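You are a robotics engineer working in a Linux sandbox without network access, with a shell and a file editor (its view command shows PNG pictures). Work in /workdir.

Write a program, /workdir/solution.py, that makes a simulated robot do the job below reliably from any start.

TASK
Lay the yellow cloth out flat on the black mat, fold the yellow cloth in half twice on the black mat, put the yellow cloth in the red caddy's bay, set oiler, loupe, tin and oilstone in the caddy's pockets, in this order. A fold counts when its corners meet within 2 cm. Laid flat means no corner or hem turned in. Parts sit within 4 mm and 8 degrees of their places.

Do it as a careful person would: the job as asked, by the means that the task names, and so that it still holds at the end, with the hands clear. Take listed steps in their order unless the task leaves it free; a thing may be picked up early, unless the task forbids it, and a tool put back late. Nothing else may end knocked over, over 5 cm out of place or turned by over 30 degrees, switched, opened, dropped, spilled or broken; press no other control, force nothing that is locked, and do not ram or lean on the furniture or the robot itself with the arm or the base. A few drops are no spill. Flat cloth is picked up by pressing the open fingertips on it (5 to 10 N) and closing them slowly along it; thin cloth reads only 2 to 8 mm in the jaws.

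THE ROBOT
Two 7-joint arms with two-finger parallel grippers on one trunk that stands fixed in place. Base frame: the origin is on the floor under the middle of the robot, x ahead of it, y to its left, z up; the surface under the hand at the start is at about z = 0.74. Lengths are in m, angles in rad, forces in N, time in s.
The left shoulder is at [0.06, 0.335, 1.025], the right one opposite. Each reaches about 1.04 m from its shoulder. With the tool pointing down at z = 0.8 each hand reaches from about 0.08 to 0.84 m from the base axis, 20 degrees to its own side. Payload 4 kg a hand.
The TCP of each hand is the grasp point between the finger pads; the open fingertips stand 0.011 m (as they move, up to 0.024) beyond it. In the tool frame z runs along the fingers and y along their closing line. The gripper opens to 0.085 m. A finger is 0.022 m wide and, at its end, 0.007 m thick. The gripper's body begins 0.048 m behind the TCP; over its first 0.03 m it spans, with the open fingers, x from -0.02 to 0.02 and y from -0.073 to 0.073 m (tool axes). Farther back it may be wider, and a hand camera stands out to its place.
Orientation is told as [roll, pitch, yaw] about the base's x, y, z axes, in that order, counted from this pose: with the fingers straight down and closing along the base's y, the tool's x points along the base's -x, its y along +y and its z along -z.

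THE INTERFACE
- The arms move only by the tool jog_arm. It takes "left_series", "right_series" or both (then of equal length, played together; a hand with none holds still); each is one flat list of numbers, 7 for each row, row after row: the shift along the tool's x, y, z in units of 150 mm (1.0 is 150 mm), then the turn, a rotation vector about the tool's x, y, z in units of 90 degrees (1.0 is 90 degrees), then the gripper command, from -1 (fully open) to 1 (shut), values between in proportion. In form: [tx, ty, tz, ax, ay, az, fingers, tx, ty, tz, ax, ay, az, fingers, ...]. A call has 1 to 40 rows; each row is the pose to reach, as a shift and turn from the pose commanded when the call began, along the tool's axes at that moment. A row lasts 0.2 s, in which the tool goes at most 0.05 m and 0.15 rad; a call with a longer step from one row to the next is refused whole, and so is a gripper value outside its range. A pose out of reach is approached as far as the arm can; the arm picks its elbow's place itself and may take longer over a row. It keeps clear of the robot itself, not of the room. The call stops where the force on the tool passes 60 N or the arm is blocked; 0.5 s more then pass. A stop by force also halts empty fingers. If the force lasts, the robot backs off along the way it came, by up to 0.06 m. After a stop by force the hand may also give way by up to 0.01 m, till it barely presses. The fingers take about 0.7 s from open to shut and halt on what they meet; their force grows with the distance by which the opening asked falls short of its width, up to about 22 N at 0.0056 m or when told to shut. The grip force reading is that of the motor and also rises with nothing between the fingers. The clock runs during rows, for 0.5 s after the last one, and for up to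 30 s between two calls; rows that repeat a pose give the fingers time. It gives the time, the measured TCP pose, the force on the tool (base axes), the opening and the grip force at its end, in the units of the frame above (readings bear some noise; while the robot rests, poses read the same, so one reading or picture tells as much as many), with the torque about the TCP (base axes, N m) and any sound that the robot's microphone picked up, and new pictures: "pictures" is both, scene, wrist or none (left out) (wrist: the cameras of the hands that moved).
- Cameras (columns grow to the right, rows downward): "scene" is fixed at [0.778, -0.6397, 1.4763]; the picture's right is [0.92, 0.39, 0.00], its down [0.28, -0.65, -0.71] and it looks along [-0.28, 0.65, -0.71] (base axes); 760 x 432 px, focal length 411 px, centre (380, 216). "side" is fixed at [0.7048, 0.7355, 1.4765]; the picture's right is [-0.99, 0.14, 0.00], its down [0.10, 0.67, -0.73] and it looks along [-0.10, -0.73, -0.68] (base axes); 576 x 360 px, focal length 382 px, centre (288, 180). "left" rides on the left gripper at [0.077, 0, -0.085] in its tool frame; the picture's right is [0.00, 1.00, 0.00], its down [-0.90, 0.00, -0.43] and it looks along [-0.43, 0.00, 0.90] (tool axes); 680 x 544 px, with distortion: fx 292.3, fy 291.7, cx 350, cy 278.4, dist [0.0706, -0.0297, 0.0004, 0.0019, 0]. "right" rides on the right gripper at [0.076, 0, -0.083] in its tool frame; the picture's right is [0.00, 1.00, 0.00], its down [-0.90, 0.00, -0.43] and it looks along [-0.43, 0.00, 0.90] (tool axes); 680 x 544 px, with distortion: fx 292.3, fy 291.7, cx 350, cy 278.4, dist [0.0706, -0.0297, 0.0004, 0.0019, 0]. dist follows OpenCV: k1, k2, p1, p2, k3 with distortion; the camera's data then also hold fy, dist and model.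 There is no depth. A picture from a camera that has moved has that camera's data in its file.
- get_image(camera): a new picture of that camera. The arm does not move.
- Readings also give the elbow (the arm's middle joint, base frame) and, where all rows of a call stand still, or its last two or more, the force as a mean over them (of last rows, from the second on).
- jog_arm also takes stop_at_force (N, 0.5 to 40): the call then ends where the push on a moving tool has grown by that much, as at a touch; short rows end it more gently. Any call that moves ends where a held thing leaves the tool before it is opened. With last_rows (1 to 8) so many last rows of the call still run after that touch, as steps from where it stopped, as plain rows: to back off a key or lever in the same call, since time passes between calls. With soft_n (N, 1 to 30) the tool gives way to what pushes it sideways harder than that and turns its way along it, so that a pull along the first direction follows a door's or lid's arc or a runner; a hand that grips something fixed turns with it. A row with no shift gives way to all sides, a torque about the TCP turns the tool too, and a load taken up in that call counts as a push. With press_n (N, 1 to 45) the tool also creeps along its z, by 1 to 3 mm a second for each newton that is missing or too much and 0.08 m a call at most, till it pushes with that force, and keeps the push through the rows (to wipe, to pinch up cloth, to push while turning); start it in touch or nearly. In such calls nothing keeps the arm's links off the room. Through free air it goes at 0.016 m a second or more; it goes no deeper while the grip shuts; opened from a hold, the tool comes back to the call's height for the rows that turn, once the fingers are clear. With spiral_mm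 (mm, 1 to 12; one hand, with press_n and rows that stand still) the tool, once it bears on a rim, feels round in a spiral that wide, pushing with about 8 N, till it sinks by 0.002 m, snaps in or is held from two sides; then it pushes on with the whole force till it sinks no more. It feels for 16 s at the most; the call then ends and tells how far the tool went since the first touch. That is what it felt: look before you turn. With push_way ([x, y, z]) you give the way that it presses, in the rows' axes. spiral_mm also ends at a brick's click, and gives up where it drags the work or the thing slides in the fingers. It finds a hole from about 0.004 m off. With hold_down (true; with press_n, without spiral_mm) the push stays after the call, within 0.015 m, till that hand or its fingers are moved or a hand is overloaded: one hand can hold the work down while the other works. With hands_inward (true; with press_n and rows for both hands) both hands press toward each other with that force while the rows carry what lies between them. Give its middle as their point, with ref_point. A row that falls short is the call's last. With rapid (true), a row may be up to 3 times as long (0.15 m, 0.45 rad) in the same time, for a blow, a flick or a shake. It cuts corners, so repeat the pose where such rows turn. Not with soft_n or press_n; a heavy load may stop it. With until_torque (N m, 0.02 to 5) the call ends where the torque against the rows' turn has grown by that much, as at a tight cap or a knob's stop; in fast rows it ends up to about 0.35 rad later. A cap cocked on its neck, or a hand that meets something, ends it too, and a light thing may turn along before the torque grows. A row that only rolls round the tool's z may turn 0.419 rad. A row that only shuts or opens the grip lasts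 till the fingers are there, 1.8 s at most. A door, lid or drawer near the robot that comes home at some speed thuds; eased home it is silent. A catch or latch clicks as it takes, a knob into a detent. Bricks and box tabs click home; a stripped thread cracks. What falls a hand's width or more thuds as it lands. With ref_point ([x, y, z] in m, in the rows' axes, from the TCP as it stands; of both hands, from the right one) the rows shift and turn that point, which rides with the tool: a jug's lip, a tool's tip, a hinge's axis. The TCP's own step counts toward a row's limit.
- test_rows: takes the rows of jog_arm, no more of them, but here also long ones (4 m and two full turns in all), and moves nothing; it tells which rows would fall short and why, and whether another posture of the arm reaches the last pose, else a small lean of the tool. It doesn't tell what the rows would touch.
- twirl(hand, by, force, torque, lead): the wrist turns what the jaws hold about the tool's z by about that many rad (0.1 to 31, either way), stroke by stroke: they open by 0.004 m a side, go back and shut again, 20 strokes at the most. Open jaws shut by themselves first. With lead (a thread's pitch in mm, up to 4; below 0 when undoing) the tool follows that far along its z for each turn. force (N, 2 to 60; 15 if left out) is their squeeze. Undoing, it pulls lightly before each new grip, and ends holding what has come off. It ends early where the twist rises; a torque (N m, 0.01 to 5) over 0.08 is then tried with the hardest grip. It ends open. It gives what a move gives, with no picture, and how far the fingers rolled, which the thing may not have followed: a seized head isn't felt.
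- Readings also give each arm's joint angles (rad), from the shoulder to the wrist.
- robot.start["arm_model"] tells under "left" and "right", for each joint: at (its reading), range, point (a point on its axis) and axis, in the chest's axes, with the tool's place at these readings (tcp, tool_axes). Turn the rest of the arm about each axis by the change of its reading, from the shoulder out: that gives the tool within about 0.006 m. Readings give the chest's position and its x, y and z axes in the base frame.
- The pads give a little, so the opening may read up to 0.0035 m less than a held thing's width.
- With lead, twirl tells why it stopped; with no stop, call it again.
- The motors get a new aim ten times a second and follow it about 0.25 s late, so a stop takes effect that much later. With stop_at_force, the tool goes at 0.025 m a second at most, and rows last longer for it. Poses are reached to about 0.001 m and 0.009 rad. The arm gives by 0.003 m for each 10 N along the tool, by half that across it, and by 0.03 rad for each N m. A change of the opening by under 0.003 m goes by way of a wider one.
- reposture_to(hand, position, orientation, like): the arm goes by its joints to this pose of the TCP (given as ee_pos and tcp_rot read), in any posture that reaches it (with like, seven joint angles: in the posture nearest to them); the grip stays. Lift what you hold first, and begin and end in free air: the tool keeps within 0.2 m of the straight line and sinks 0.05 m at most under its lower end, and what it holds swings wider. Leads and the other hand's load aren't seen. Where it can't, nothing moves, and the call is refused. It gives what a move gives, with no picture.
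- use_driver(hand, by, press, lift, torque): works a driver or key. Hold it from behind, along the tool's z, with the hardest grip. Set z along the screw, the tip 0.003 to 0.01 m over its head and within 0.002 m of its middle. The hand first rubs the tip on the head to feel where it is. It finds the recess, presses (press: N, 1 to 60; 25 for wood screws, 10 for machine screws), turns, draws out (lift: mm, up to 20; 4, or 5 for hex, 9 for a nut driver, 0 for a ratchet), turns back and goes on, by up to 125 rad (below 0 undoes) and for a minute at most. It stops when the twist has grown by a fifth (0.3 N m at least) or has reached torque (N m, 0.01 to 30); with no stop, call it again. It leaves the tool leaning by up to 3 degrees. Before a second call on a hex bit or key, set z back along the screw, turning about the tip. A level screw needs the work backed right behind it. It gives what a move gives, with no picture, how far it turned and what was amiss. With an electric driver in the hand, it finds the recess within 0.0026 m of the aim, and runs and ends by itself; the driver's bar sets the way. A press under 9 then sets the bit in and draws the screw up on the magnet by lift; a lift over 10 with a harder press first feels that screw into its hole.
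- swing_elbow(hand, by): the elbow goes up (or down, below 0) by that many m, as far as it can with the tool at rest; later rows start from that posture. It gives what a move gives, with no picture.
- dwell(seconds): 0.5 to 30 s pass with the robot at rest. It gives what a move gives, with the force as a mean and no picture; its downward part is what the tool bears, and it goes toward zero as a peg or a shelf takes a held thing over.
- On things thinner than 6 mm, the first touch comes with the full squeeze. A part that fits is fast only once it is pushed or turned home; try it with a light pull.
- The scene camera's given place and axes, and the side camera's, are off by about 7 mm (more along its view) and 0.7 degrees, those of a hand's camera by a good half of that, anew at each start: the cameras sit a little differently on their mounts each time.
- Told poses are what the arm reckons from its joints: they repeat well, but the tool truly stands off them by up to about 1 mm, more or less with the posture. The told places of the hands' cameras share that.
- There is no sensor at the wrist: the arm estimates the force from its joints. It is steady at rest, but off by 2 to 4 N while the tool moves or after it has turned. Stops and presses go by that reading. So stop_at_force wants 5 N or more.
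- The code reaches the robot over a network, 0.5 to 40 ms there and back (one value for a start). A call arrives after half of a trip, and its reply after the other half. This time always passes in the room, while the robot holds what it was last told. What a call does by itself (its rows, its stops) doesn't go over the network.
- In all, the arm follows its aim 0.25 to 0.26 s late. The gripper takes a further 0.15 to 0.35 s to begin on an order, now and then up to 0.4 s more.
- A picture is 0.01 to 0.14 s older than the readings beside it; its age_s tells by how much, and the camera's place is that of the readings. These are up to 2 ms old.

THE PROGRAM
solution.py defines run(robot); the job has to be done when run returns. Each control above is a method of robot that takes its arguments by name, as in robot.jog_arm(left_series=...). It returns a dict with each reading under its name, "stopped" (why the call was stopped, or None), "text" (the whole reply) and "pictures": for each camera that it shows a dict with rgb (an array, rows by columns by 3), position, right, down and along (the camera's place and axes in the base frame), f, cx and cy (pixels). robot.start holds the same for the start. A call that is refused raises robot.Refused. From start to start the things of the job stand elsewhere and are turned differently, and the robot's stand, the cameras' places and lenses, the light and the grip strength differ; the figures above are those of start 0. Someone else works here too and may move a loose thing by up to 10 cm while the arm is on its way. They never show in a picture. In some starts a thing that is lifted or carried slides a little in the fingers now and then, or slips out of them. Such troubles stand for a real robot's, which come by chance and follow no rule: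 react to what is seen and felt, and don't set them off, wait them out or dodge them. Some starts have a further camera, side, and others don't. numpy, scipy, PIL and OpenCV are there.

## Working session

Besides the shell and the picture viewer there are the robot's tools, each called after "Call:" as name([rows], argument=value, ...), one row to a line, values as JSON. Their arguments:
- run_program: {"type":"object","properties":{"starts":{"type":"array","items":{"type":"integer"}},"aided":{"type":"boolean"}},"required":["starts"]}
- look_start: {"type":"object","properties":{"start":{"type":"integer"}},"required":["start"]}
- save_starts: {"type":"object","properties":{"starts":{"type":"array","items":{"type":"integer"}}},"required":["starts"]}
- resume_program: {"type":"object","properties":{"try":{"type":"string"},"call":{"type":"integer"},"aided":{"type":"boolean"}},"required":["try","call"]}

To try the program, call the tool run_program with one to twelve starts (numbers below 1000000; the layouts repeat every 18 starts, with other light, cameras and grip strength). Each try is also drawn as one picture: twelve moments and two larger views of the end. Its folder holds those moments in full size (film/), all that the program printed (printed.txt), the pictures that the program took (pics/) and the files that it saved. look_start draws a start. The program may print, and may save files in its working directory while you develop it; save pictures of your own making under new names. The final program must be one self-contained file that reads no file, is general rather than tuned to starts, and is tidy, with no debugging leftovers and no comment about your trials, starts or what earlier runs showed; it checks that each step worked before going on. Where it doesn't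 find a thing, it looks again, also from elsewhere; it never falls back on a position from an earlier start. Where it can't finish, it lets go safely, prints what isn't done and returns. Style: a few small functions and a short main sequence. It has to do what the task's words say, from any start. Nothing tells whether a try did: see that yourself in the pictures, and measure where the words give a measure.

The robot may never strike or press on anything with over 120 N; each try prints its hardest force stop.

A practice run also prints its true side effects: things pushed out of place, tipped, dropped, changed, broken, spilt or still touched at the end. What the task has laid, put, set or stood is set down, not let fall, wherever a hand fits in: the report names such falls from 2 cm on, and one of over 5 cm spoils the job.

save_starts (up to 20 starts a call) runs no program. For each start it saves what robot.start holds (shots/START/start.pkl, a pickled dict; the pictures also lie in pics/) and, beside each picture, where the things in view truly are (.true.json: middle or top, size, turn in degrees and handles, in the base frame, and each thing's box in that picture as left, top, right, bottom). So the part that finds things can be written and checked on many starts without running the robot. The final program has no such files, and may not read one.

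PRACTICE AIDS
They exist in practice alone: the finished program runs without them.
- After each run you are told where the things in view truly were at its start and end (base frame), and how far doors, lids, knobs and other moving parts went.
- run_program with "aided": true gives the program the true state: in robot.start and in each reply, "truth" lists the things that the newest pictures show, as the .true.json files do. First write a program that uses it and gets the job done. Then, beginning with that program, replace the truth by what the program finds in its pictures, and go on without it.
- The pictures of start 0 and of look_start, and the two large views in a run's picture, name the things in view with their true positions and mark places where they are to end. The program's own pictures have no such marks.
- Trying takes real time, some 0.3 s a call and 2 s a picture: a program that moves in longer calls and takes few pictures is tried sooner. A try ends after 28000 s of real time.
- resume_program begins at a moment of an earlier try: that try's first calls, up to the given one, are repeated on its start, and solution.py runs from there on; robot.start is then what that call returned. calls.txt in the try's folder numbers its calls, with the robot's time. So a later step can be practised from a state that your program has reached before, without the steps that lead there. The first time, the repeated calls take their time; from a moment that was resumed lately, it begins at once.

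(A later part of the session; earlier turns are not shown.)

View /workdir/pics/mL.png

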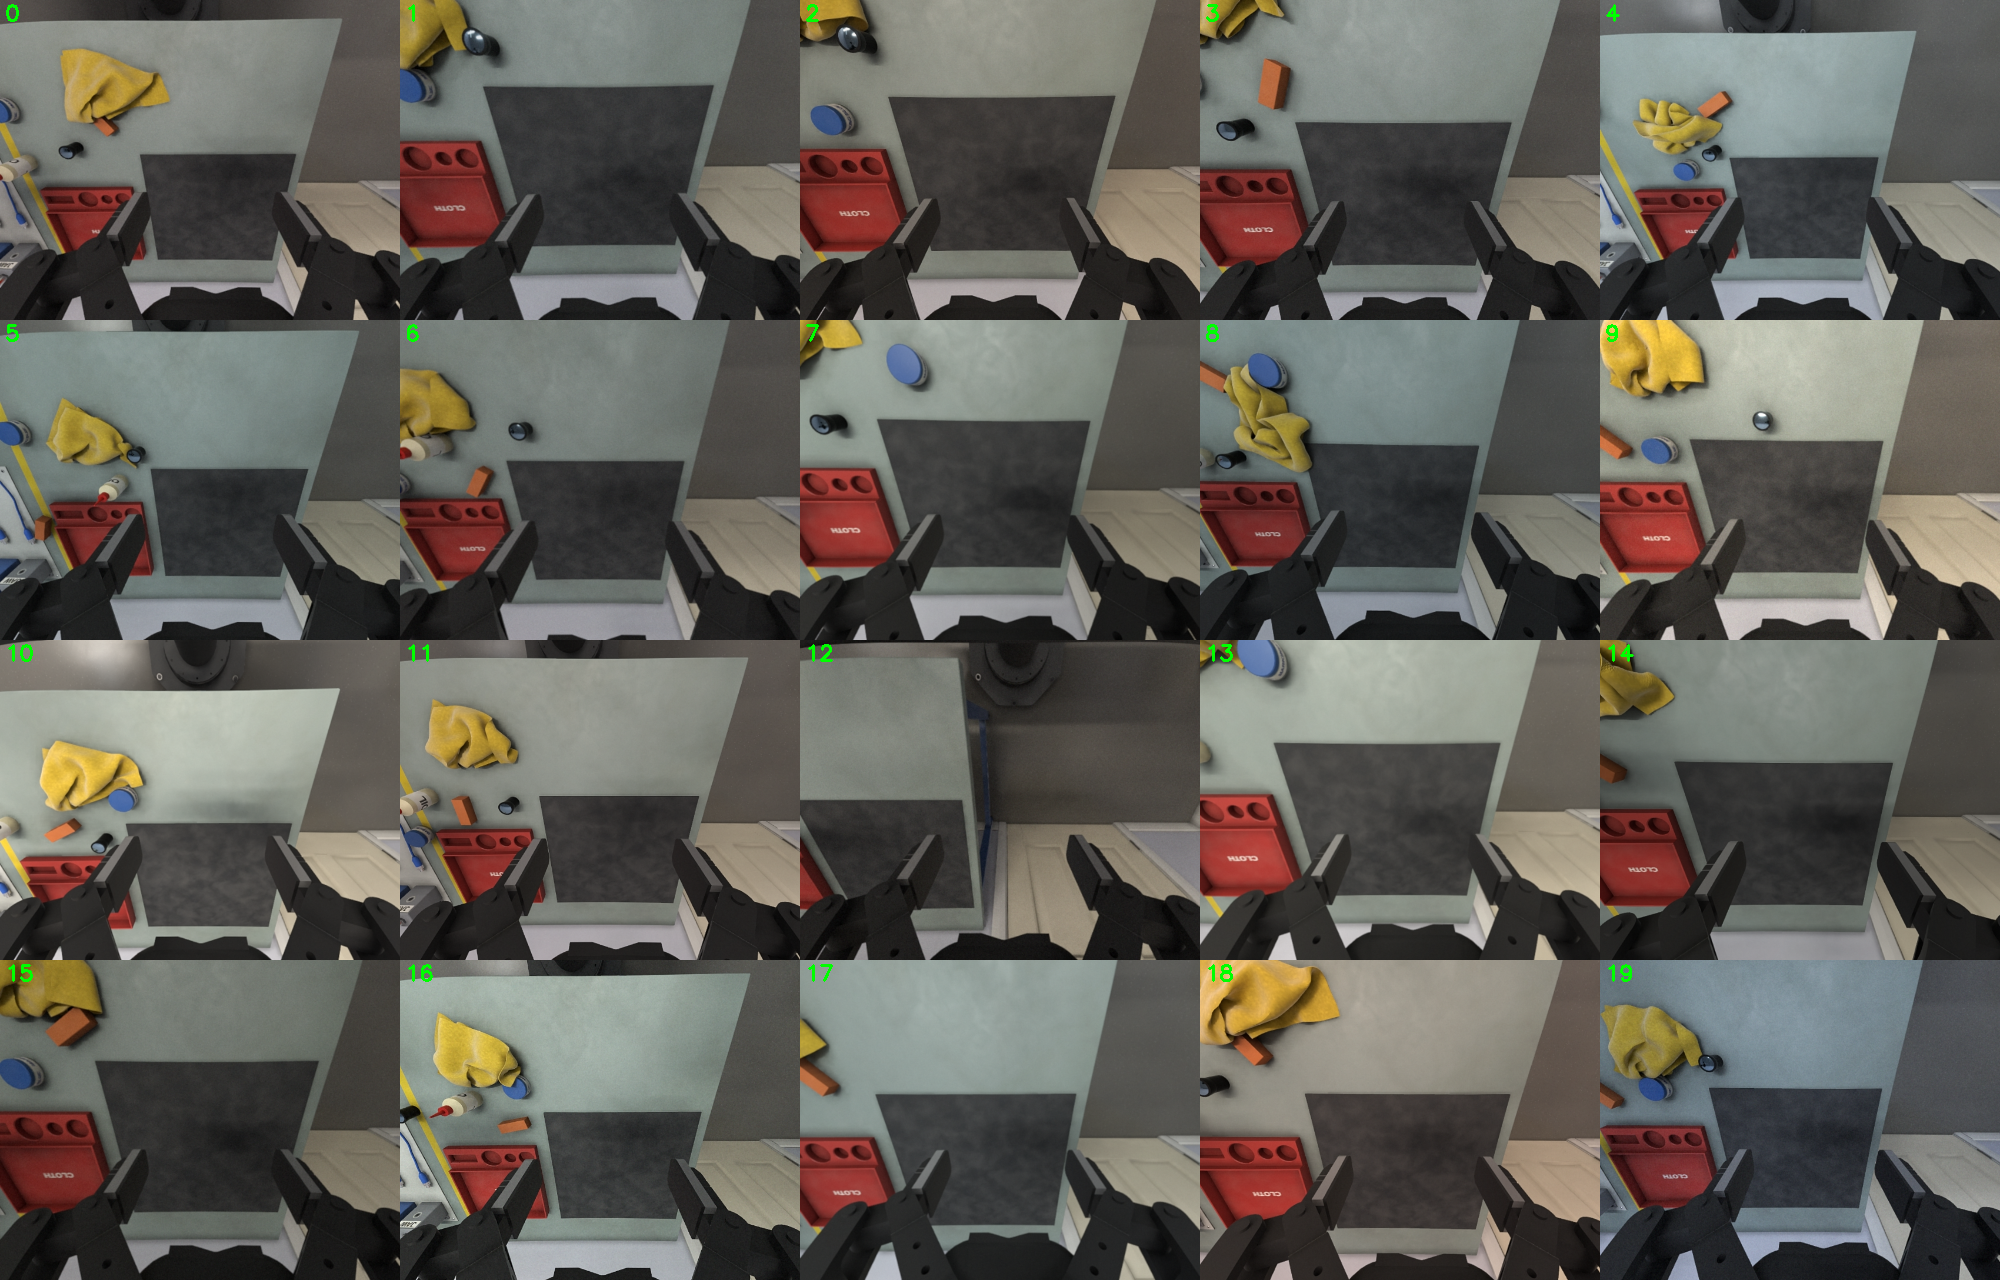

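View /workdir/pics/mS.png

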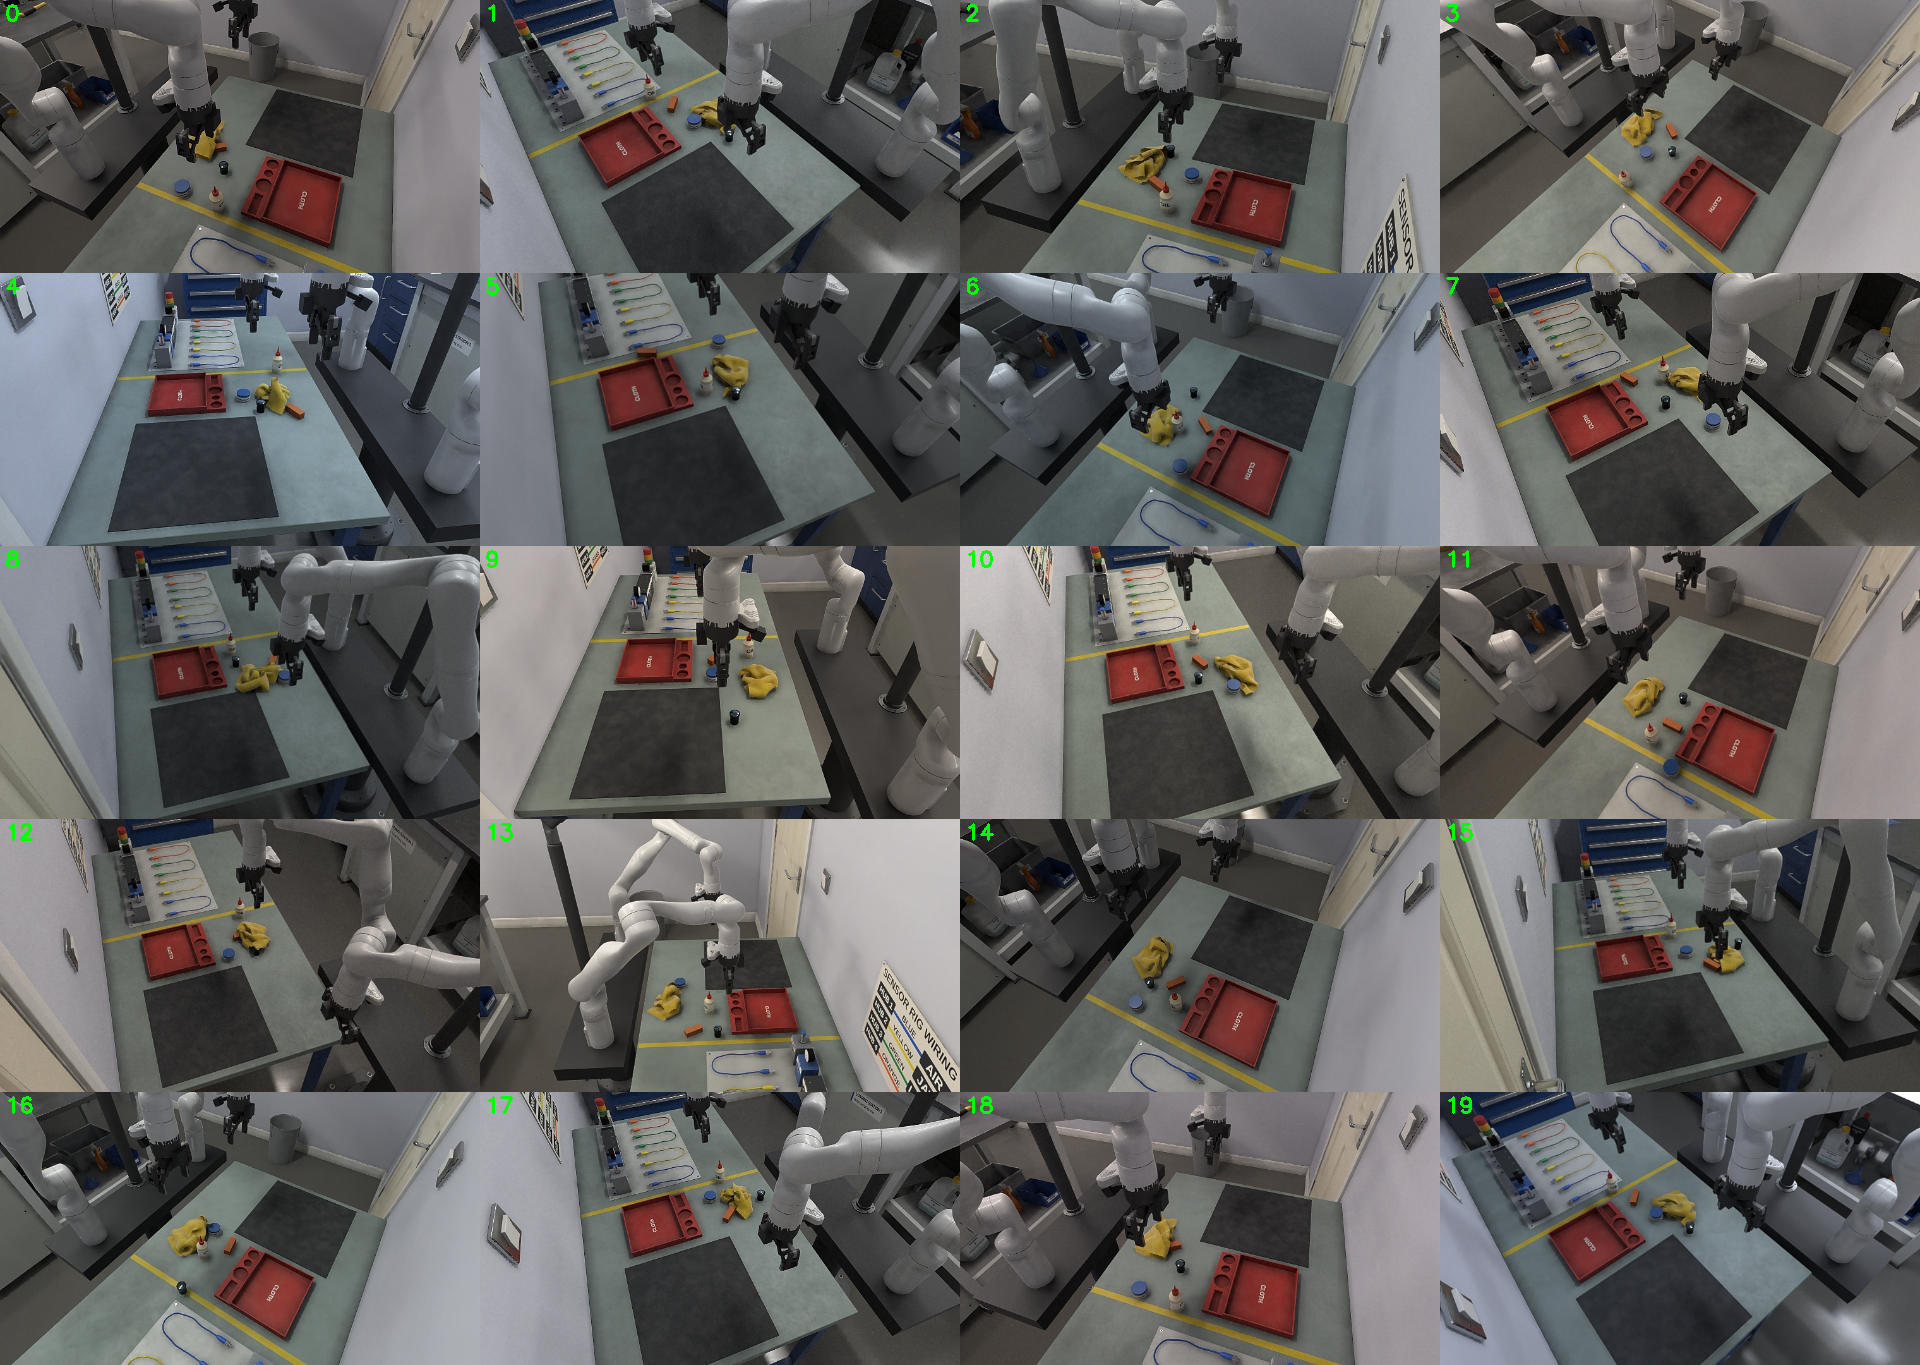

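```bash
cd /workdir; pip list 2>/dev/null | head -60; which gcc g++ cc clang; python3 --version; python3 -c "
import pickle,numpy as np,cv2
ims=[]
for s in (0,4,8,12,14,16):
    d=pickle.load(open(f'shots/{s}/start.pkl','rb'))
    im=d['pictures']['right']['rgb'][...,::-1].copy()
    cv2.putText(im,str(s),(5,20),0,0.7,(0,255,0),2)
    ims.append(im)
cv2.imwrite('pics/mR.png',np.vstack([np.hstack(ims[i:i+3]) for i in (0,3)]))
for s in range(20):
    d=pickle.load(open(f'shots/{s}/start.pkl','rb'))
    print(s,[(c,p['rgb'].shape[:2],p['f'],p['cx'],p['cy'],p.get('model'),np.round(p.get('dist',[]),3).tolist()) for c,p in d['pictures'].items() if c!='left'], d['pictures']['right']['along'],d['pictures']['right']['position']-d['right_ee_pos'])
"
```

```text
Python 3.13.15
0 [('scene', (432, 760), 410.7, 380.0, 216.0, None, []), ('right', (544, 680), 292.3, 350.0, 278.4, 'radial', [0.071, -0.03, 0.0, 0.002, 0.0]), ('side', (360, 576), 382.0, 288.0, 180.0, None, [])] [ 4.300e-01 -5.000e-04 -9.028e-01] [-0.0765 -0.0003  0.0839]
1 [('scene', (432, 760), 481.6, 380.0, 216.0, None, []), ('right', (544, 680), 292.3, 350.0, 278.4, 'radial', [0.071, -0.03, 0.0, 0.002, 0.0]), ('side', (360, 576), 341.5, 288.0, 180.0, None, [])] [ 0.4315  0.001  -0.9022] [-0.0772  0.0004  0.0852]
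2 [('scene', (432, 760), 593.5, 380.0, 216.0, None, []), ('right', (544, 680), 292.3, 350.0, 278.4, 'radial', [0.071, -0.03, 0.0, 0.002, 0.0]), ('side', (360, 576), 494.5, 288.0, 180.0, None, [])] [ 0.4323  0.0018 -0.9017] [-0.0771  0.0006  0.0847]
3 [('scene', (432, 760), 390.4, 380.0, 216.0, None, []), ('right', (544, 680), 292.3, 350.0, 278.4, 'radial', [0.071, -0.03, 0.0, 0.002, 0.0]), ('side', (360, 576), 494.5, 288.0, 180.0, None, [])] [ 4.318e-01  6.000e-04 -9.020e-01] [-0.0772 -0.0004  0.0851]
4 [('scene', (432, 760), 500.4, 380.0, 216.0, None, []), ('right', (544, 680), 292.3, 350.0, 278.4, 'radial', [0.071, -0.03, 0.0, 0.002, 0.0]), ('side', (360, 576), 328.8, 288.0, 180.0, None, [])] [ 0.4305  0.0033 -0.9026] [-0.0775 -0.0005  0.0855]
5 [('scene', (432, 760), 503.5, 380.0, 216.0, None, []), ('right', (544, 680), 292.3, 350.0, 278.4, 'radial', [0.071, -0.03, 0.0, 0.002, 0.0]), ('side', (360, 576), 326.7, 288.0, 180.0, None, [])] [ 0.4306  0.0011 -0.9026] [-0.0767  0.0008  0.0853]
6 [('scene', (432, 760), 410.4, 380.0, 216.0, None, []), ('right', (544, 680), 292.3, 350.0, 278.4, 'radial', [0.071, -0.03, 0.0, 0.002, 0.0]), ('side', (360, 576), 494.5, 288.0, 180.0, None, [])] [ 4.314e-01 -9.000e-04 -9.022e-01] [-0.0767 -0.0005  0.0853]
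7 [('scene', (432, 760), 515.2, 380.0, 216.0, None, []), ('right', (544, 680), 292.3, 350.0, 278.4, 'radial', [0.071, -0.03, 0.0, 0.002, 0.0]), ('side', (360, 576), 416.3, 288.0, 180.0, None, [])] [ 4.327e-01  4.000e-04 -9.016e-01] [-0.0774 -0.0007  0.0857]
8 [('scene', (432, 760), 593.5, 380.0, 216.0, None, []), ('right', (544, 680), 292.3, 350.0, 278.4, 'radial', [0.071, -0.03, 0.0, 0.002, 0.0]), ('side', (360, 576), 342.2, 288.0, 180.0, None, [])] [ 4.305e-01 -7.000e-04 -9.026e-01] [-0.077  -0.0006  0.0855]
9 [('scene', (432, 760), 497.8, 380.0, 216.0, None, []), ('right', (544, 680), 292.3, 350.0, 278.4, 'radial', [0.071, -0.03, 0.0, 0.002, 0.0]), ('side', (360, 576), 494.5, 288.0, 180.0, None, [])] [ 4.303e-01 -6.000e-04 -9.027e-01] [-0.0776  0.      0.0855]
10 [('scene', (432, 760), 474.2, 380.0, 216.0, None, []), ('right', (544, 680), 292.3, 350.0, 278.4, 'radial', [0.071, -0.03, 0.0, 0.002, 0.0]), ('side', (360, 576), 494.5, 288.0, 180.0, None, [])] [ 4.294e-01  3.000e-04 -9.032e-01] [-0.0757  0.0004  0.0826]
11 [('scene', (432, 760), 396.7, 380.0, 216.0, None, []), ('right', (544, 680), 292.3, 350.0, 278.4, 'radial', [0.071, -0.03, 0.0, 0.002, 0.0]), ('side', (360, 576), 357.3, 288.0, 180.0, None, [])] [ 4.318e-01 -2.000e-04 -9.020e-01] [-0.0767  0.0005  0.0856]
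12 [('scene', (432, 760), 593.5, 380.0, 216.0, None, []), ('right', (544, 680), 292.3, 350.0, 278.4, 'radial', [0.071, -0.03, 0.0, 0.002, 0.0]), ('side', (360, 576), 490.9, 288.0, 180.0, None, [])] [ 0.4315 -0.0011 -0.9021] [-0.0764  0.0001  0.0856]
13 [('scene', (432, 760), 593.5, 380.0, 216.0, None, []), ('right', (544, 680), 292.3, 350.0, 278.4, 'radial', [0.071, -0.03, 0.0, 0.002, 0.0]), ('side', (360, 576), 381.7, 288.0, 180.0, None, [])] [ 0.4296  0.0014 -0.903 ] [-0.0769 -0.0004  0.0851]
14 [('scene', (432, 760), 403.5, 380.0, 216.0, None, []), ('right', (544, 680), 292.3, 350.0, 278.4, 'radial', [0.071, -0.03, 0.0, 0.002, 0.0]), ('side', (360, 576), 431.8, 288.0, 180.0, None, [])] [ 4.293e-01  5.000e-04 -9.031e-01] [-0.0766 -0.0002  0.0855]
15 [('scene', (432, 760), 593.5, 380.0, 216.0, None, []), ('right', (544, 680), 292.3, 350.0, 278.4, 'radial', [0.071, -0.03, 0.0, 0.002, 0.0]), ('side', (360, 576), 364.8, 288.0, 180.0, None, [])] [ 4.311e-01  2.000e-04 -9.023e-01] [-0.0769  0.0005  0.0852]
16 [('scene', (432, 760), 397.9, 380.0, 216.0, None, []), ('right', (544, 680), 292.3, 350.0, 278.4, 'radial', [0.071, -0.03, 0.0, 0.002, 0.0]), ('side', (360, 576), 386.0, 288.0, 180.0, None, [])] [ 0.4284 -0.0011 -0.9036] [-0.0774  0.0007  0.0858]
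17 [('scene', (432, 760), 450.2, 380.0, 216.0, None, []), ('right', (544, 680), 292.3, 350.0, 278.4, 'radial', [0.071, -0.03, 0.0, 0.002, 0.0]), ('side', (360, 576), 401.0, 288.0, 180.0, None, [])] [ 4.324e-01 -6.000e-04 -9.017e-01] [-0.0763  0.      0.0854]
18 [('scene', (432, 760), 415.1, 380.0, 216.0, None, []), ('right', (544, 680), 292.3, 350.0, 278.4, 'radial', [0.071, -0.03, 0.0, 0.002, 0.0]), ('side', (360, 576), 494.5, 288.0, 180.0, None, [])] [ 0.4321  0.0013 -0.9019] [-0.0762 -0.0002  0.0855]
19 [('scene', (432, 760), 454.2, 380.0, 216.0, None, []), ('right', (544, 680), 292.3, 350.0, 278.4, 'radial', [0.071, -0.03, 0.0, 0.002, 0.0]), ('side', (360, 576), 494.5, 288.0, 180.0, None, [])] [ 4.285e-01  2.000e-04 -9.035e-01] [-0.0772 -0.0005  0.0853]which: no gcc in (/usr/local/sbin:/usr/local/bin:/usr/sbin:/usr/bin:/sbin:/bin)
which: no g++ in (/usr/local/sbin:/usr/local/bin:/usr/sbin:/usr/bin:/sbin:/bin)
which: no cc in (/usr/local/sbin:/usr/local/bin:/usr/sbin:/usr/bin:/sbin:/bin)
which: no clang in (/usr/local/sbin:/usr/local/bin:/usr/sbin:/usr/bin:/sbin:/bin)
```

View /workdir/pics/mR.png

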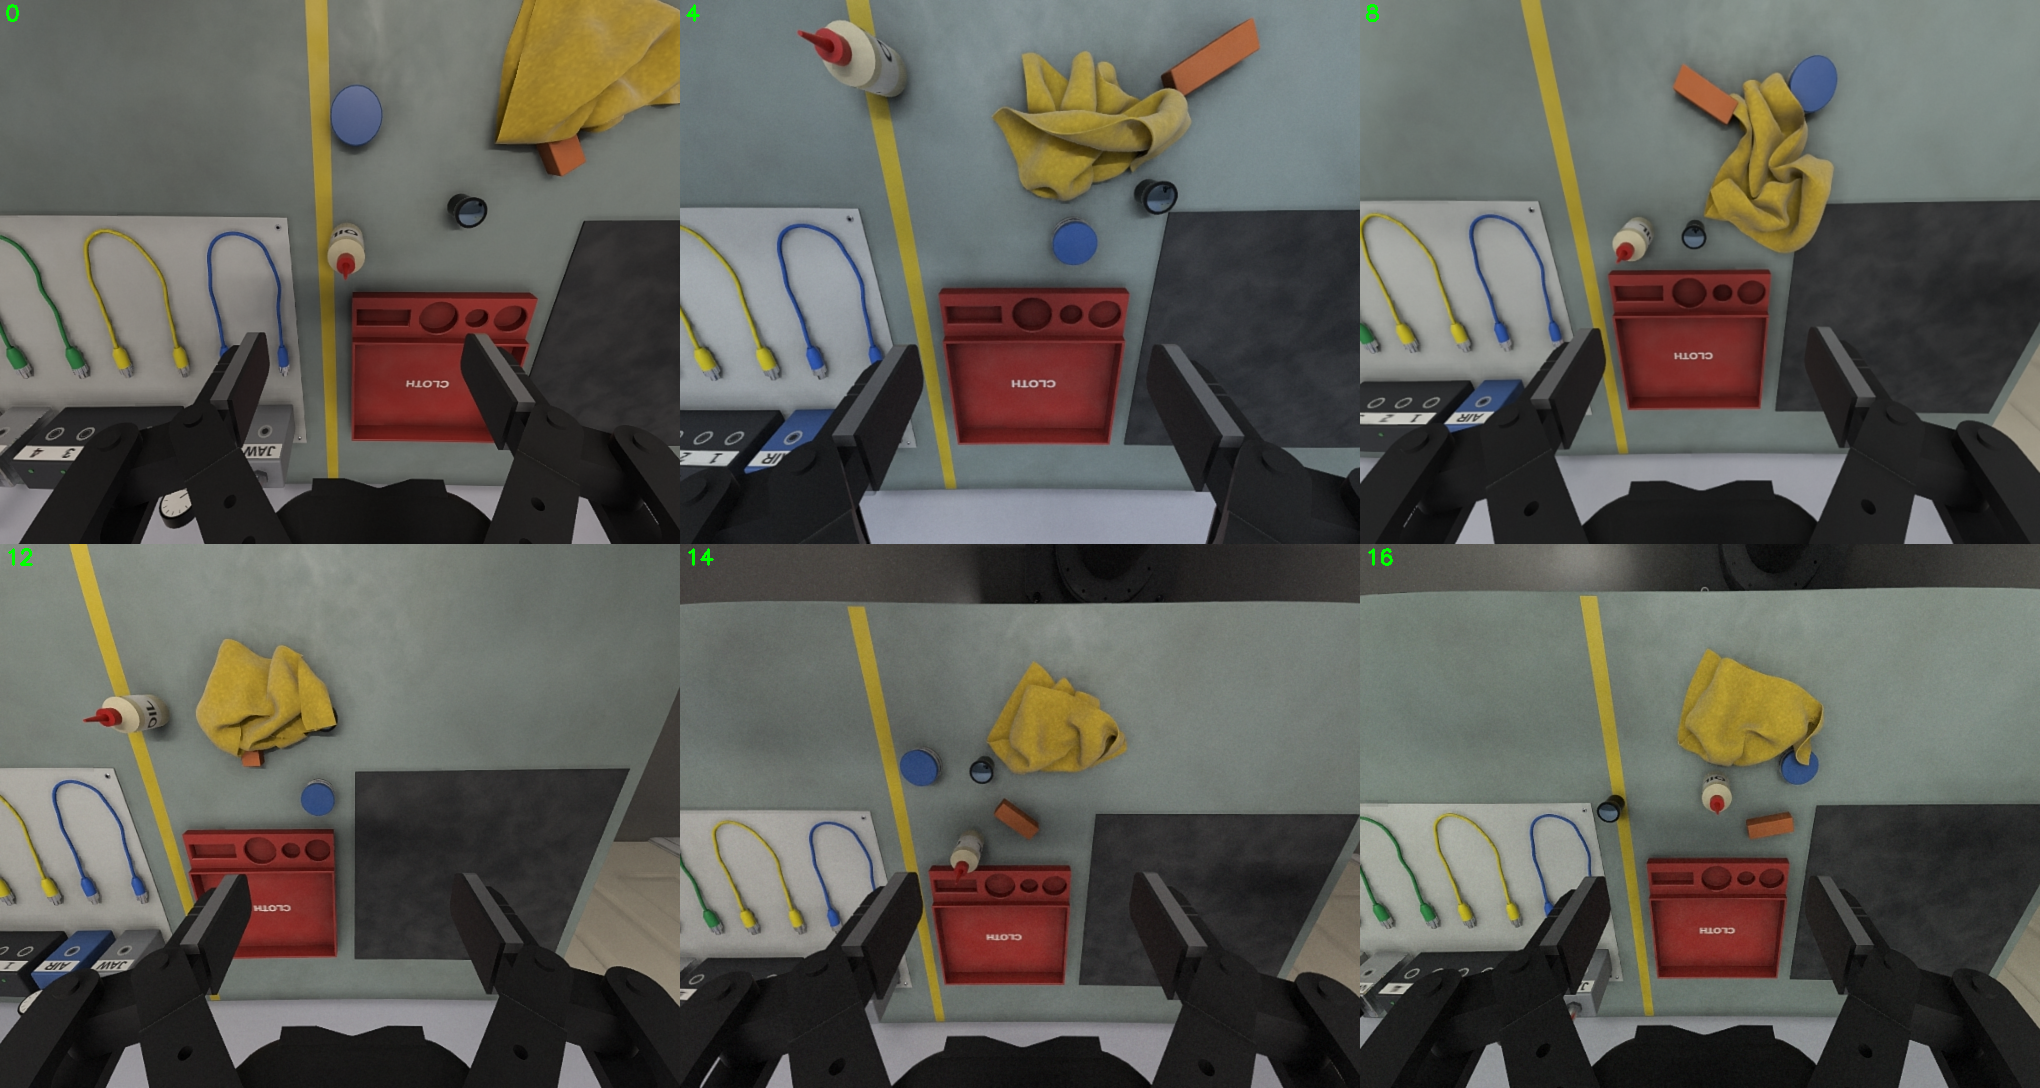

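```bash
mkdir -p /workdir/dev; cd /workdir; cat > dev/lib0.py <<'E'
import time, pickle
import numpy as np
import cv2
from scipy.spatial.transform import Rotation as Rot

DOWN = np.diag([-1.0, 1.0, -1.0])
HANDS = ("left", "right")
TABLE = 0.74

def vec(*a): return np.array(a, float)
def down(yaw=0.0, lean=0.0, toward=None):
    toward = yaw if toward is None else toward
    axis = vec(np.sin(toward), -np.cos(toward), 0)
    return Rot.from_rotvec(axis * lean).as_matrix() @ Rot.from_euler("z", yaw).as_matrix() @ DOWN

class Bot:
    def __init__(self, robot):
        self.robot = robot
        self.state = robot.start
        self.truth = {}
        self.note(robot.start)
        self.gap = {h: (0.0 if self.state[h + "_finger_gap"] < 0.02 else self.state[h + "_finger_gap"]) for h in HANDS}
        self.t0 = time.time()
    def note(self, r):
        for t in r.get("truth") or []: self.truth[t["name"]] = t
    def pos(self, h): return vec(*self.state[h + "_ee_pos"])
    def rot(self, h): return Rot.from_euler("xyz", self.state[h + "_tcp_rot"]).as_matrix() @ DOWN
    def show(self, tag, h):
        s = self.state
        print(f"[{s['time']:.1f} real {time.time()-self.t0:.0f}] {tag} {h} p={s[h+'_ee_pos']} r={s[h+'_tcp_rot']} F={s[h+'_ft_force']} gap={s[h+'_finger_gap']} gf={s[h+'_grasp_force']} stop={s['stopped']}", flush=True)
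    def play(self, paths, **opt):
        n = len(next(iter(paths.values())))
        for i in range(0, n, 40):
            series = {}
            for h, path in paths.items():
                p0, r0 = self.pos(h), self.rot(h)
                rows = []
                for p, r, g in path[i:i + 40]:
                    rows += [*(r0.T @ (p - p0) / 0.15), *(Rot.from_matrix(r0.T @ r).as_rotvec() / (np.pi / 2)), np.clip(1 - 2 * g / 0.085, -1, 1)]
                    self.gap[h] = g
                series[h + "_series"] = [float(x) for x in rows]
            self.state = self.robot.jog_arm(**series, **opt)
            self.note(self.state)
            if self.state["stopped"]: break
        return self.state
    def plan(self, goals, speed=0.2, turn=0.6, rows=1):
        cur = {h: (self.pos(h), self.rot(h), self.gap[h]) for h in goals}
        paths = {h: [] for h in goals}
        for k in range(len(next(iter(goals.values())))):
            nxt = {h: tuple(c if v is None else v for c, v in zip(cur[h], goals[h][k])) for h in goals}
            rv = {h: Rot.from_matrix(cur[h][1].T @ nxt[h][1]).as_rotvec() for h in goals}
            n = int(np.ceil(max(max(np.linalg.norm(nxt[h][0] - cur[h][0]) / speed / 0.2, np.linalg.norm(rv[h]) / turn / 0.2, rows) for h in goals)))
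            for h in goals:
                (p0, r0, g0), (p1, r1, g1) = cur[h], nxt[h]
                for t in np.arange(1, n + 1) / n:
                    paths[h].append((p0 + (p1 - p0) * t, r0 @ Rot.from_rotvec(rv[h] * t).as_matrix(), g0 + (g1 - g0) * t))
            cur = nxt
        return paths
    def go(self, h, p=None, r=None, g=None, speed=0.2, turn=0.6, rows=1, **opt):
        return self.play(self.plan({h: [(None if p is None else vec(*p), r, g)]}, speed, turn, rows), **opt)
    def both(self, goals, speed=0.2, turn=0.6, rows=1, **opt):
        return self.play(self.plan(goals, speed, turn, rows), **opt)
    def look(self, cam):
        r = self.robot.get_image(camera=cam)
        self.note(r)
        return r["pictures"][cam]
    def cloth(self, cam="scene"):
        self.look(cam)
        c = self.truth["yellow cloth"]
        print("   cloth", c["own_corners"], "open", c["lies_open"], "top", c["top_z"], {k: v for k, v in c.items() if k not in ("own_corners", "lies_open", "top_z", "name", "box", "corners")}, flush=True)
        return np.array(c["own_corners"])
E
cat > dev/e1.py <<'E'
def run(robot):
    b = Bot(robot)
    c = b.truth["yellow cloth"]
    h = "right"
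    x, y, _ = c["centre"]
    b.both({"left": [(vec(0.45, 0.35, 1.05), None, None)], h: [(vec(x, y, 0.93), down(0), 0.05)]}); b.show("over", h)
    r = robot.get_image(camera=h); print(r.keys(), r["text"]); b.show("pic", h)
    b.go(h, (x-0.02, y, 0.80)); b.show("low", h)
    b.go(h, (x-0.02, y, 0.745), speed=0.05, stop_at_force=6); b.show("touch", h); print(b.state["text"])
    b.go(h, g=0.0, rows=8, press_n=7); b.show("shut", h); print(b.state["text"])
    b.go(h, (x-0.02, y, 1.12), speed=0.15); b.show("up", h)
    b.cloth(); b.look(h)
    m = b.truth["black mat"]["top"]
    b.go(h, (m[0]-0.15, m[1]-0.1, 1.12)); b.show("over mat", h)
    b.cloth()
    b.go(h, (m[0]-0.15, m[1]-0.1, 0.79), speed=0.15); b.show("down", h)
    b.go(h, g=0.06); b.show("open", h)
    b.go(h, (m[0]-0.15, m[1]-0.1, 1.0), speed=0.15); b.show("up", h)
    b.cloth(h)
E
cat dev/lib0.py dev/e1.py > solution.py
```

```text
(no output)
```

Call:
run_program(starts=[0], aided=true)

```text
start 0: the program ran to its end; ended at 22 s after 14 calls; force stops 0; side effects: none; picture: runs/002_start0/film.png
truly, at the start (base frame, m): yellow cloth middle [0.372, -0.053, 0.759], its own corners [[0.306, -0.125, 0.741], [0.327, -0.022, 0.741], [0.391, 0.084, 0.741], [0.299, -0.117, 0.743]], 28% lying open; black mat top [0.72, 0.195, 0.743], turned -90.0 degrees; red caddy's bay top [0.782, -0.16, 0.744], turned -90.0 degrees; black loupe middle [0.501, -0.154, 0.76], turned -86.0 degrees; small oiler middle [0.541, -0.287, 0.799], turned -167.0 degrees; marking blue tin middle [0.41, -0.278, 0.756], turned -1.0 degrees; orange oilstone middle [0.432, -0.073, 0.752], turned -144.0 degrees; blue lead middle [0.612, -0.425, 0.746]; blue plug middle [0.732, -0.383, 0.751], turned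 -90.0 degrees; red caddy middle [0.75, -0.16, 0.755], turned -90.0 degrees; blue plug middle [0.732, -0.467, 0.751], turned -90.0 degrees; yellow lead middle [0.612, -0.575, 0.746]; yellow plug middle [0.732, -0.533, 0.751], turned -90.0 degrees
truly, at the end (base frame, m): yellow cloth middle [0.587, 0.09, 0.761], its own corners [[0.512, 0.075, 0.744], [0.549, 0.118, 0.759], [0.6, 0.125, 0.744], [0.511, 0.044, 0.744]], 20% lying open; black mat top [0.72, 0.195, 0.743], turned -90.0 degrees; red caddy's bay top [0.782, -0.16, 0.744], turned -90.0 degrees; black loupe middle [0.501, -0.154, 0.76], turned -86.0 degrees; small oiler middle [0.541, -0.287, 0.799], turned -167.0 degrees; marking blue tin middle [0.41, -0.278, 0.756], turned -1.0 degrees; orange oilstone middle [0.432, -0.073, 0.752], turned -144.0 degrees; red caddy middle [0.75, -0.16, 0.755], turned -90.0 degrees
321, 0.792, -0.653, 1.983, 0.808, 0.648, 1.634]
right_elbow: [0.344, -0.242, 1.323]
right joints allow a turn about the tool's z of: [6.283, -1.745]
chest position: [0.0001, 0.0002, 1.0248]
chest axes: [[1.0, 0.0, 0.0], [0.0, 1.0, -0.0001], [0.0, 0.0001, 1.0]]
stopped in row 5 (right hand): the force on the tool changed by as much as was asked; the commanded pose now lies on the row's line, as far along as the tool got
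[10.2 real 29] shut right p=[0.3529, -0.0506, 0.7684] r=[0.005, -0.002, -0.002] F=[0.1, 1.1, 7.6] gap=0.0072 gf=19.2 stop=None
time: 10.2
left_ee_pos: [0.45, 0.3495, 1.0506]
left_tcp_rot: [0.0, -0.004, 0.002]
left_ft_force: [1.1, 0.9, 0.3]
left_mean force: [1.06, 0.83, 0.38]
left_torque: [-0.12, 0.12, 0.14]
left_finger_gap: 0.0852
left_grasp_force: 0.0
left_joint angles: [-0.468, 0.244, -0.531, 1.6, 0.127, 1.328, 3.061]
left_elbow: [0.1449, 0.3799, 1.4341]
right_ee_pos: [0.3529, -0.0506, 0.7684]
right_tcp_rot: [0.005, -0.002, -0.002]
right_ft_force: [0.1, 1.1, 7.6]
right_mean force: [-0.08, -0.35, 8.49]
right_torque: [0.03, -0.1, 0.16]
right_finger_gap: 0.0072
right_grasp_force: 19.2
right_joint angles: [0.309, 0.787, -0.661, 1.983, 0.801, 0.648, 1.641]
right_elbow: [0.3428, -0.247, 1.325]
right joints allow a turn about the tool's z of: [6.283, -1.745]
chest position: [-0.0, 0.0001, 1.0248]
chest axes: [[1.0, 0.0, 0.0001], [0.0, 1.0, 0.0], [-0.0001, 0.0, 1.0]]
[13.3 real 45] up right p=[0.3513, -0.0532, 1.1172] r=[0.003, 0.002, -0.004] F=[-1.0, -0.6, -1.2] gap=0.0065 gf=17.8 stop=None
   cloth [[0.3, -0.081, 1.035], [0.331, -0.047, 1.083], [0.392, -0.02, 0.971], [0.299, -0.09, 1.052]] open 0.16 top 1.131 {'centre': [0.367, -0.056, 1.078]}
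[15.8 real 60] over mat right p=[0.5245, 0.0651, 1.1193] r=[0.003, 0.002, -0.004] F=[-1.5, 0.8, -0.7] gap=0.0065 gf=17.5 stop=None
   cloth [[0.473, 0.04, 1.036], [0.504, 0.071, 1.085], [0.564, 0.094, 0.972], [0.472, 0.029, 1.053]] open 0.15 top 1.133 {'centre': [0.54, 0.062, 1.079]}
[18.8 real 75] down right p=[0.5712, 0.0955, 0.7899] r=[0.002, -0.002, -0.004] F=[-1.4, -0.8, -0.9] gap=0.0065 gf=17.5 stop=None
[20.3 real 80] open right p=[0.5713, 0.0947, 0.7901] r=[0.0, -0.004, -0.002] F=[-1.4, -0.4, -0.9] gap=0.0605 gf=0.2 stop=None
[22.2 real 82] up right p=[0.5697, 0.0949, 1.0001] r=[0.002, -0.002, -0.002] F=[-0.6, 0.0, -1.3] gap=0.0605 gf=0.0 stop=None
   cloth [[0.512, 0.075, 0.744], [0.549, 0.118, 0.759], [0.6, 0.125, 0.744], [0.511, 0.044, 0.744]] open 0.2 top 0.801 {'centre': [0.587, 0.09, 0.761]}
```

```bash
cd /workdir; ls -R runs/002_start0; head -c 3000 runs/002_start0/printed.txt; cat runs/002_start0/calls.txt | cut -c1-200
```

```text
runs/002_start0:
calls.txt
film
film.png
pics
printed.txt
solution.py

runs/002_start0/film:
00_0s.png
01_7s.png
02_7s.png
03_13s.png
04_13s.png
05_13s.png
06_13s.png
07_16s.png
08_16s.png
09_22s.png
10_22s.png
11_22s.png

runs/002_start0/pics:
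000_left.json
000_left.png
000_right.json
000_right.png
000_scene.json
000_scene.png
000_side.json
000_side.png
002_right.json
002_right.png
009_scene.json
009_scene.png
010_right.json
010_right.png
012_scene.json
012_scene.png
017_right.json
017_right.png
[2.8 real 2] over right p=[0.3726, -0.0544, 0.9298] r=[0.002, -0.002, 0.0] F=[-1.1, 2.0, 0.1] gap=0.0504 gf=0.0 stop=None
dict_keys(['stopped', 'text', 'taken', 'truth', 'pictures']) taken
[2.8 real 3] pic right p=[0.3726, -0.0544, 0.9298] r=[0.002, -0.002, 0.0] F=[-1.1, 2.0, 0.1] gap=0.0504 gf=0.0 stop=None
[4.9 real 6] low right p=[0.3517, -0.0525, 0.8002] r=[0.002, -0.002, 0.0] F=[0.8, 0.7, 1.0] gap=0.0504 gf=0.0 stop=None
[7.3 real 15] touch right p=[0.3518, -0.0514, 0.7647] r=[-0.004, -0.002, 0.002] F=[-0.6, 0.5, 2.2] gap=0.0499 gf=2.8 stop=stopped in row 5 (right hand): the force on the tool changed by as much as was asked; the commanded pose now lies on the row's line, as far along as the tool got
time: 7.3
left_ee_pos: [0.4501, 0.3495, 1.0505]
left_tcp_rot: [0.0, -0.004, 0.002]
left_ft_force: [0.6, 0.7, 0.5]
left_torque: [-0.04, 0.09, 0.07]
left_finger_gap: 0.0852
left_grasp_force: 0.1
left_joint angles: [-0.468, 0.244, -0.531, 1.6, 0.127, 1.328, 3.061]
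left_elbow: [0.1449, 0.3799, 1.4341]
right_ee_pos: [0.3518, -0.0514, 0.7647]
right_tcp_rot: [-0.004, -0.002, 0.002]
right_ft_force: [-0.6, 0.5, 2.2]
right_torque: [-0.27, 0.0, 0.27]
right_finger_gap: 0.0499
right_grasp_force: 2.8
right_joint angles: [0.321, 0.792, -0.653, 1.983, 0.808, 0.648, 1.634]
right_elbow: [0.344, -0.242, 1.323]
right joints allow a turn about the tool's z of: [6.283, -1.745]
chest position: [0.0001, 0.0002, 1.0248]
chest axes: [[1.0, 0.0, 0.0], [0.0, 1.0, -0.0001], [0.0, 0.0001, 1.0]]
stopped in row 5 (right hand): the force on the tool changed by as much as was asked; the commanded pose now lies on the row's line, as far along as the tool got
[10.2 real 29] shut right p=[0.3529, -0.0506, 0.7684] r=[0.005, -0.002, -0.002] F=[0.1, 1.1, 7.6] gap=0.0072 gf=19.2 stop=None
time: 10.2
left_ee_pos: [0.45, 0.3495, 1.0506]
left_tcp_rot: [0.0, -0.004, 0.002]
left_ft_force: [1.1, 0.9, 0.3]
left_mean force: [1.06, 0.83, 0.38]
left_torque: [-0.12, 0.12, 0.14]
left_finger_gap: 0.0852
left_grasp_force: 0.0
left_joint angles: [-0.468, 0.244, -0.531, 1.6, 0.127, 1.328, 3.061]
left_elbow: [0.1449, 0.3799, 1.4341]
right_ee_pos: [0.3529, -0.0506, 0.7684]
right_tcp_rot: [0.005, -0.002, -0.002]
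right_ft_force: [0.1, 1.1, 7.6]
right_mean force: [-0.08, -0.35, 8.49]
right_torque: [0.03, -0.1, 0.16]
right_finger_gap: 0.0072
right_grasp_force: 19.2
right_joint angles: [0.309, 0.787, -0.661, 1.983, 0.801, 0.648, 1.641]
right_elbow: [0.3428, -0.247, 1.325]
right joints allow a turn about the tool's z of: [6.283, -1.745]
chest position: [-0.0, 0.0001, 1.0248]
chest axes: [[1.0, 0.0, 0.0001], [0.0, 1.0, 0.0], [-0.0001, 0.0, 1.0]]
[13.3 real 45] up right p=[0.3513, -0.0532, 1.1172] r=[0.003, 0.002, -0.004] F=[-1.0, -0.6, -1.2] gap=0.0065 gf=17.8 stop=None
   cloth [[0.3, -0.081, 1.035], [0.331, -0.047, 1.083], [0.392, -0.02, 0.971], [0.299, -0.09, 1.052]] open 0.16 top 1.131 {'centre': [0.367, -0.056, 1.078]}
[15.8 real 60] over mat right p=[0.5245, 0.0651, 1.1193] r=[0.003, 0.002, -0.004] F=[-1.1 2.8 s jog_arm
2 2.8 s get_image
3 4.9 s jog_arm
4 7.3 s jog_arm
5 10.2 s jog_arm
6 13.3 s jog_arm
7 13.3 s get_image
8 13.3 s get_image
9 15.8 s jog_arm
10 15.8 s get_image
11 18.8 s jog_arm
12 20.3 s jog_arm
13 22.2 s jog_arm
14 22.3 s get_image
```

View /workdir/runs/002_start0/film.png

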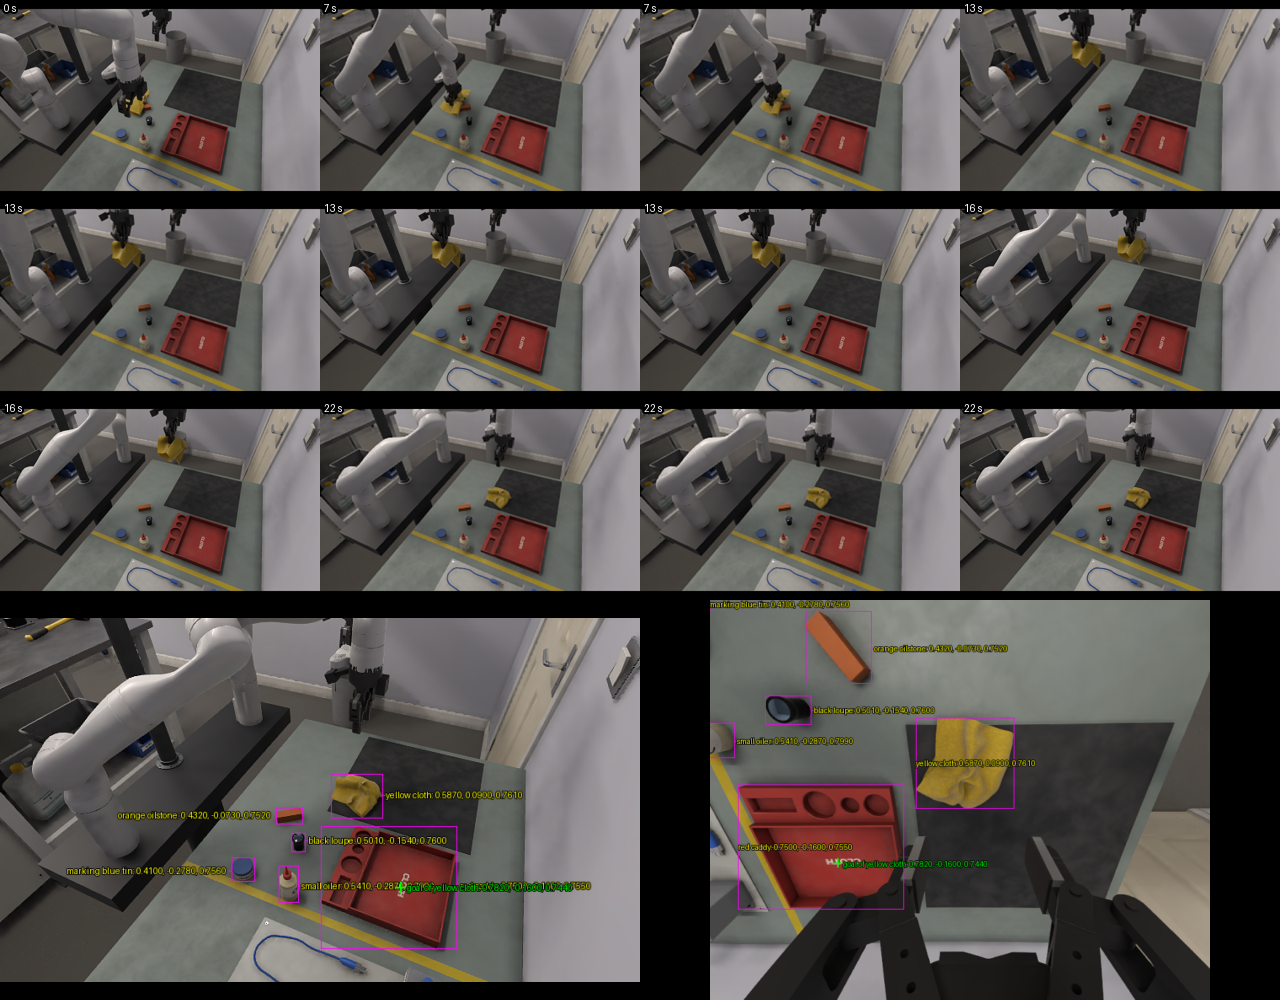

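```bash
cd /workdir; cat > dev/e2.py <<'E'
def unit(v): return v/np.linalg.norm(v)
def aim(eye_to, up=vec(0,0,1)):
    z = unit(eye_to); y = unit(np.cross(z, up)); x = np.cross(y, z)
    return np.c_[x, y, z] @ Rot.from_euler("y", 0.445).as_matrix()
def run(robot):
    b = Bot(robot)
    c = b.truth["yellow cloth"]
    h = "right"
    k = np.array(c["own_corners"][2]); inw = unit((np.array(c["centre"]) - k) * [1, 1, 0])
    p = k + 0.022 * inw
    yaw = np.arctan2(inw[1], inw[0])
    yaw = (yaw + np.pi/4) % np.pi - np.pi/4
    b.both({"left": [(vec(0.45, 0.45, 1.05), None, None)], h: [(vec(p[0], p[1], 0.90), down(yaw), 0.04)]}, turn=0.7); b.show("over", h)
    b.go(h, (p[0], p[1], 0.775), pictures="wrist"); b.show("low", h)
    b.go(h, (p[0], p[1], 0.745), speed=0.05, stop_at_force=6); b.show("touch", h)
    b.go(h, g=0.0, rows=6, press_n=7, pictures="wrist"); b.show("shut", h)
    b.go(h, (p[0], p[1], 1.0), speed=0.22); b.show("up", h)
    b.both({h: [(vec(0.42, -0.0, 1.20), None, None)], "left": [(vec(0.42, 0.27, 0.98), aim(vec(0, -1, -0.1)), None)]}, speed=0.22, turn=0.7); b.show("up", h); b.show("cam", "left")
    b.cloth("left"); b.look("scene")
    for i in range(3):
        b.go(h, r=down(yaw + (i + 1) * 0.8), turn=1.5); b.show("turn", h)
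        b.cloth("left")
    m = b.truth["black mat"]["top"]
    b.go("left", (0.35, 0.5, 1.05), down(0), turn=0.7); b.show("back", "left")
    r = down(0.6, 0.7)
    b.both({h: [(vec(m[0]+0.10, m[1]+0.05, 1.17), r, None)]}, turn=0.7); b.show("far", h)
    b.both({h: [(vec(m[0]+0.02, m[1]+0.02, 1.02), r, None), (vec(m[0]-0.17, m[1]-0.02, 0.82), down(0.6, 0.3), None), (vec(m[0]-0.29, m[1]-0.05, 0.772), down(0.6), None)]}, speed=0.2); b.show("laid", h)
    b.go(h, g=0.04, rows=2); b.show("open", h)
    b.go(h, (m[0]-0.25, m[1]-0.1, 1.03), speed=0.22); b.show("up", h)
    b.cloth(h)
E
cat dev/lib0.py dev/e2.py > solution.py
```

```text
(no output)
```

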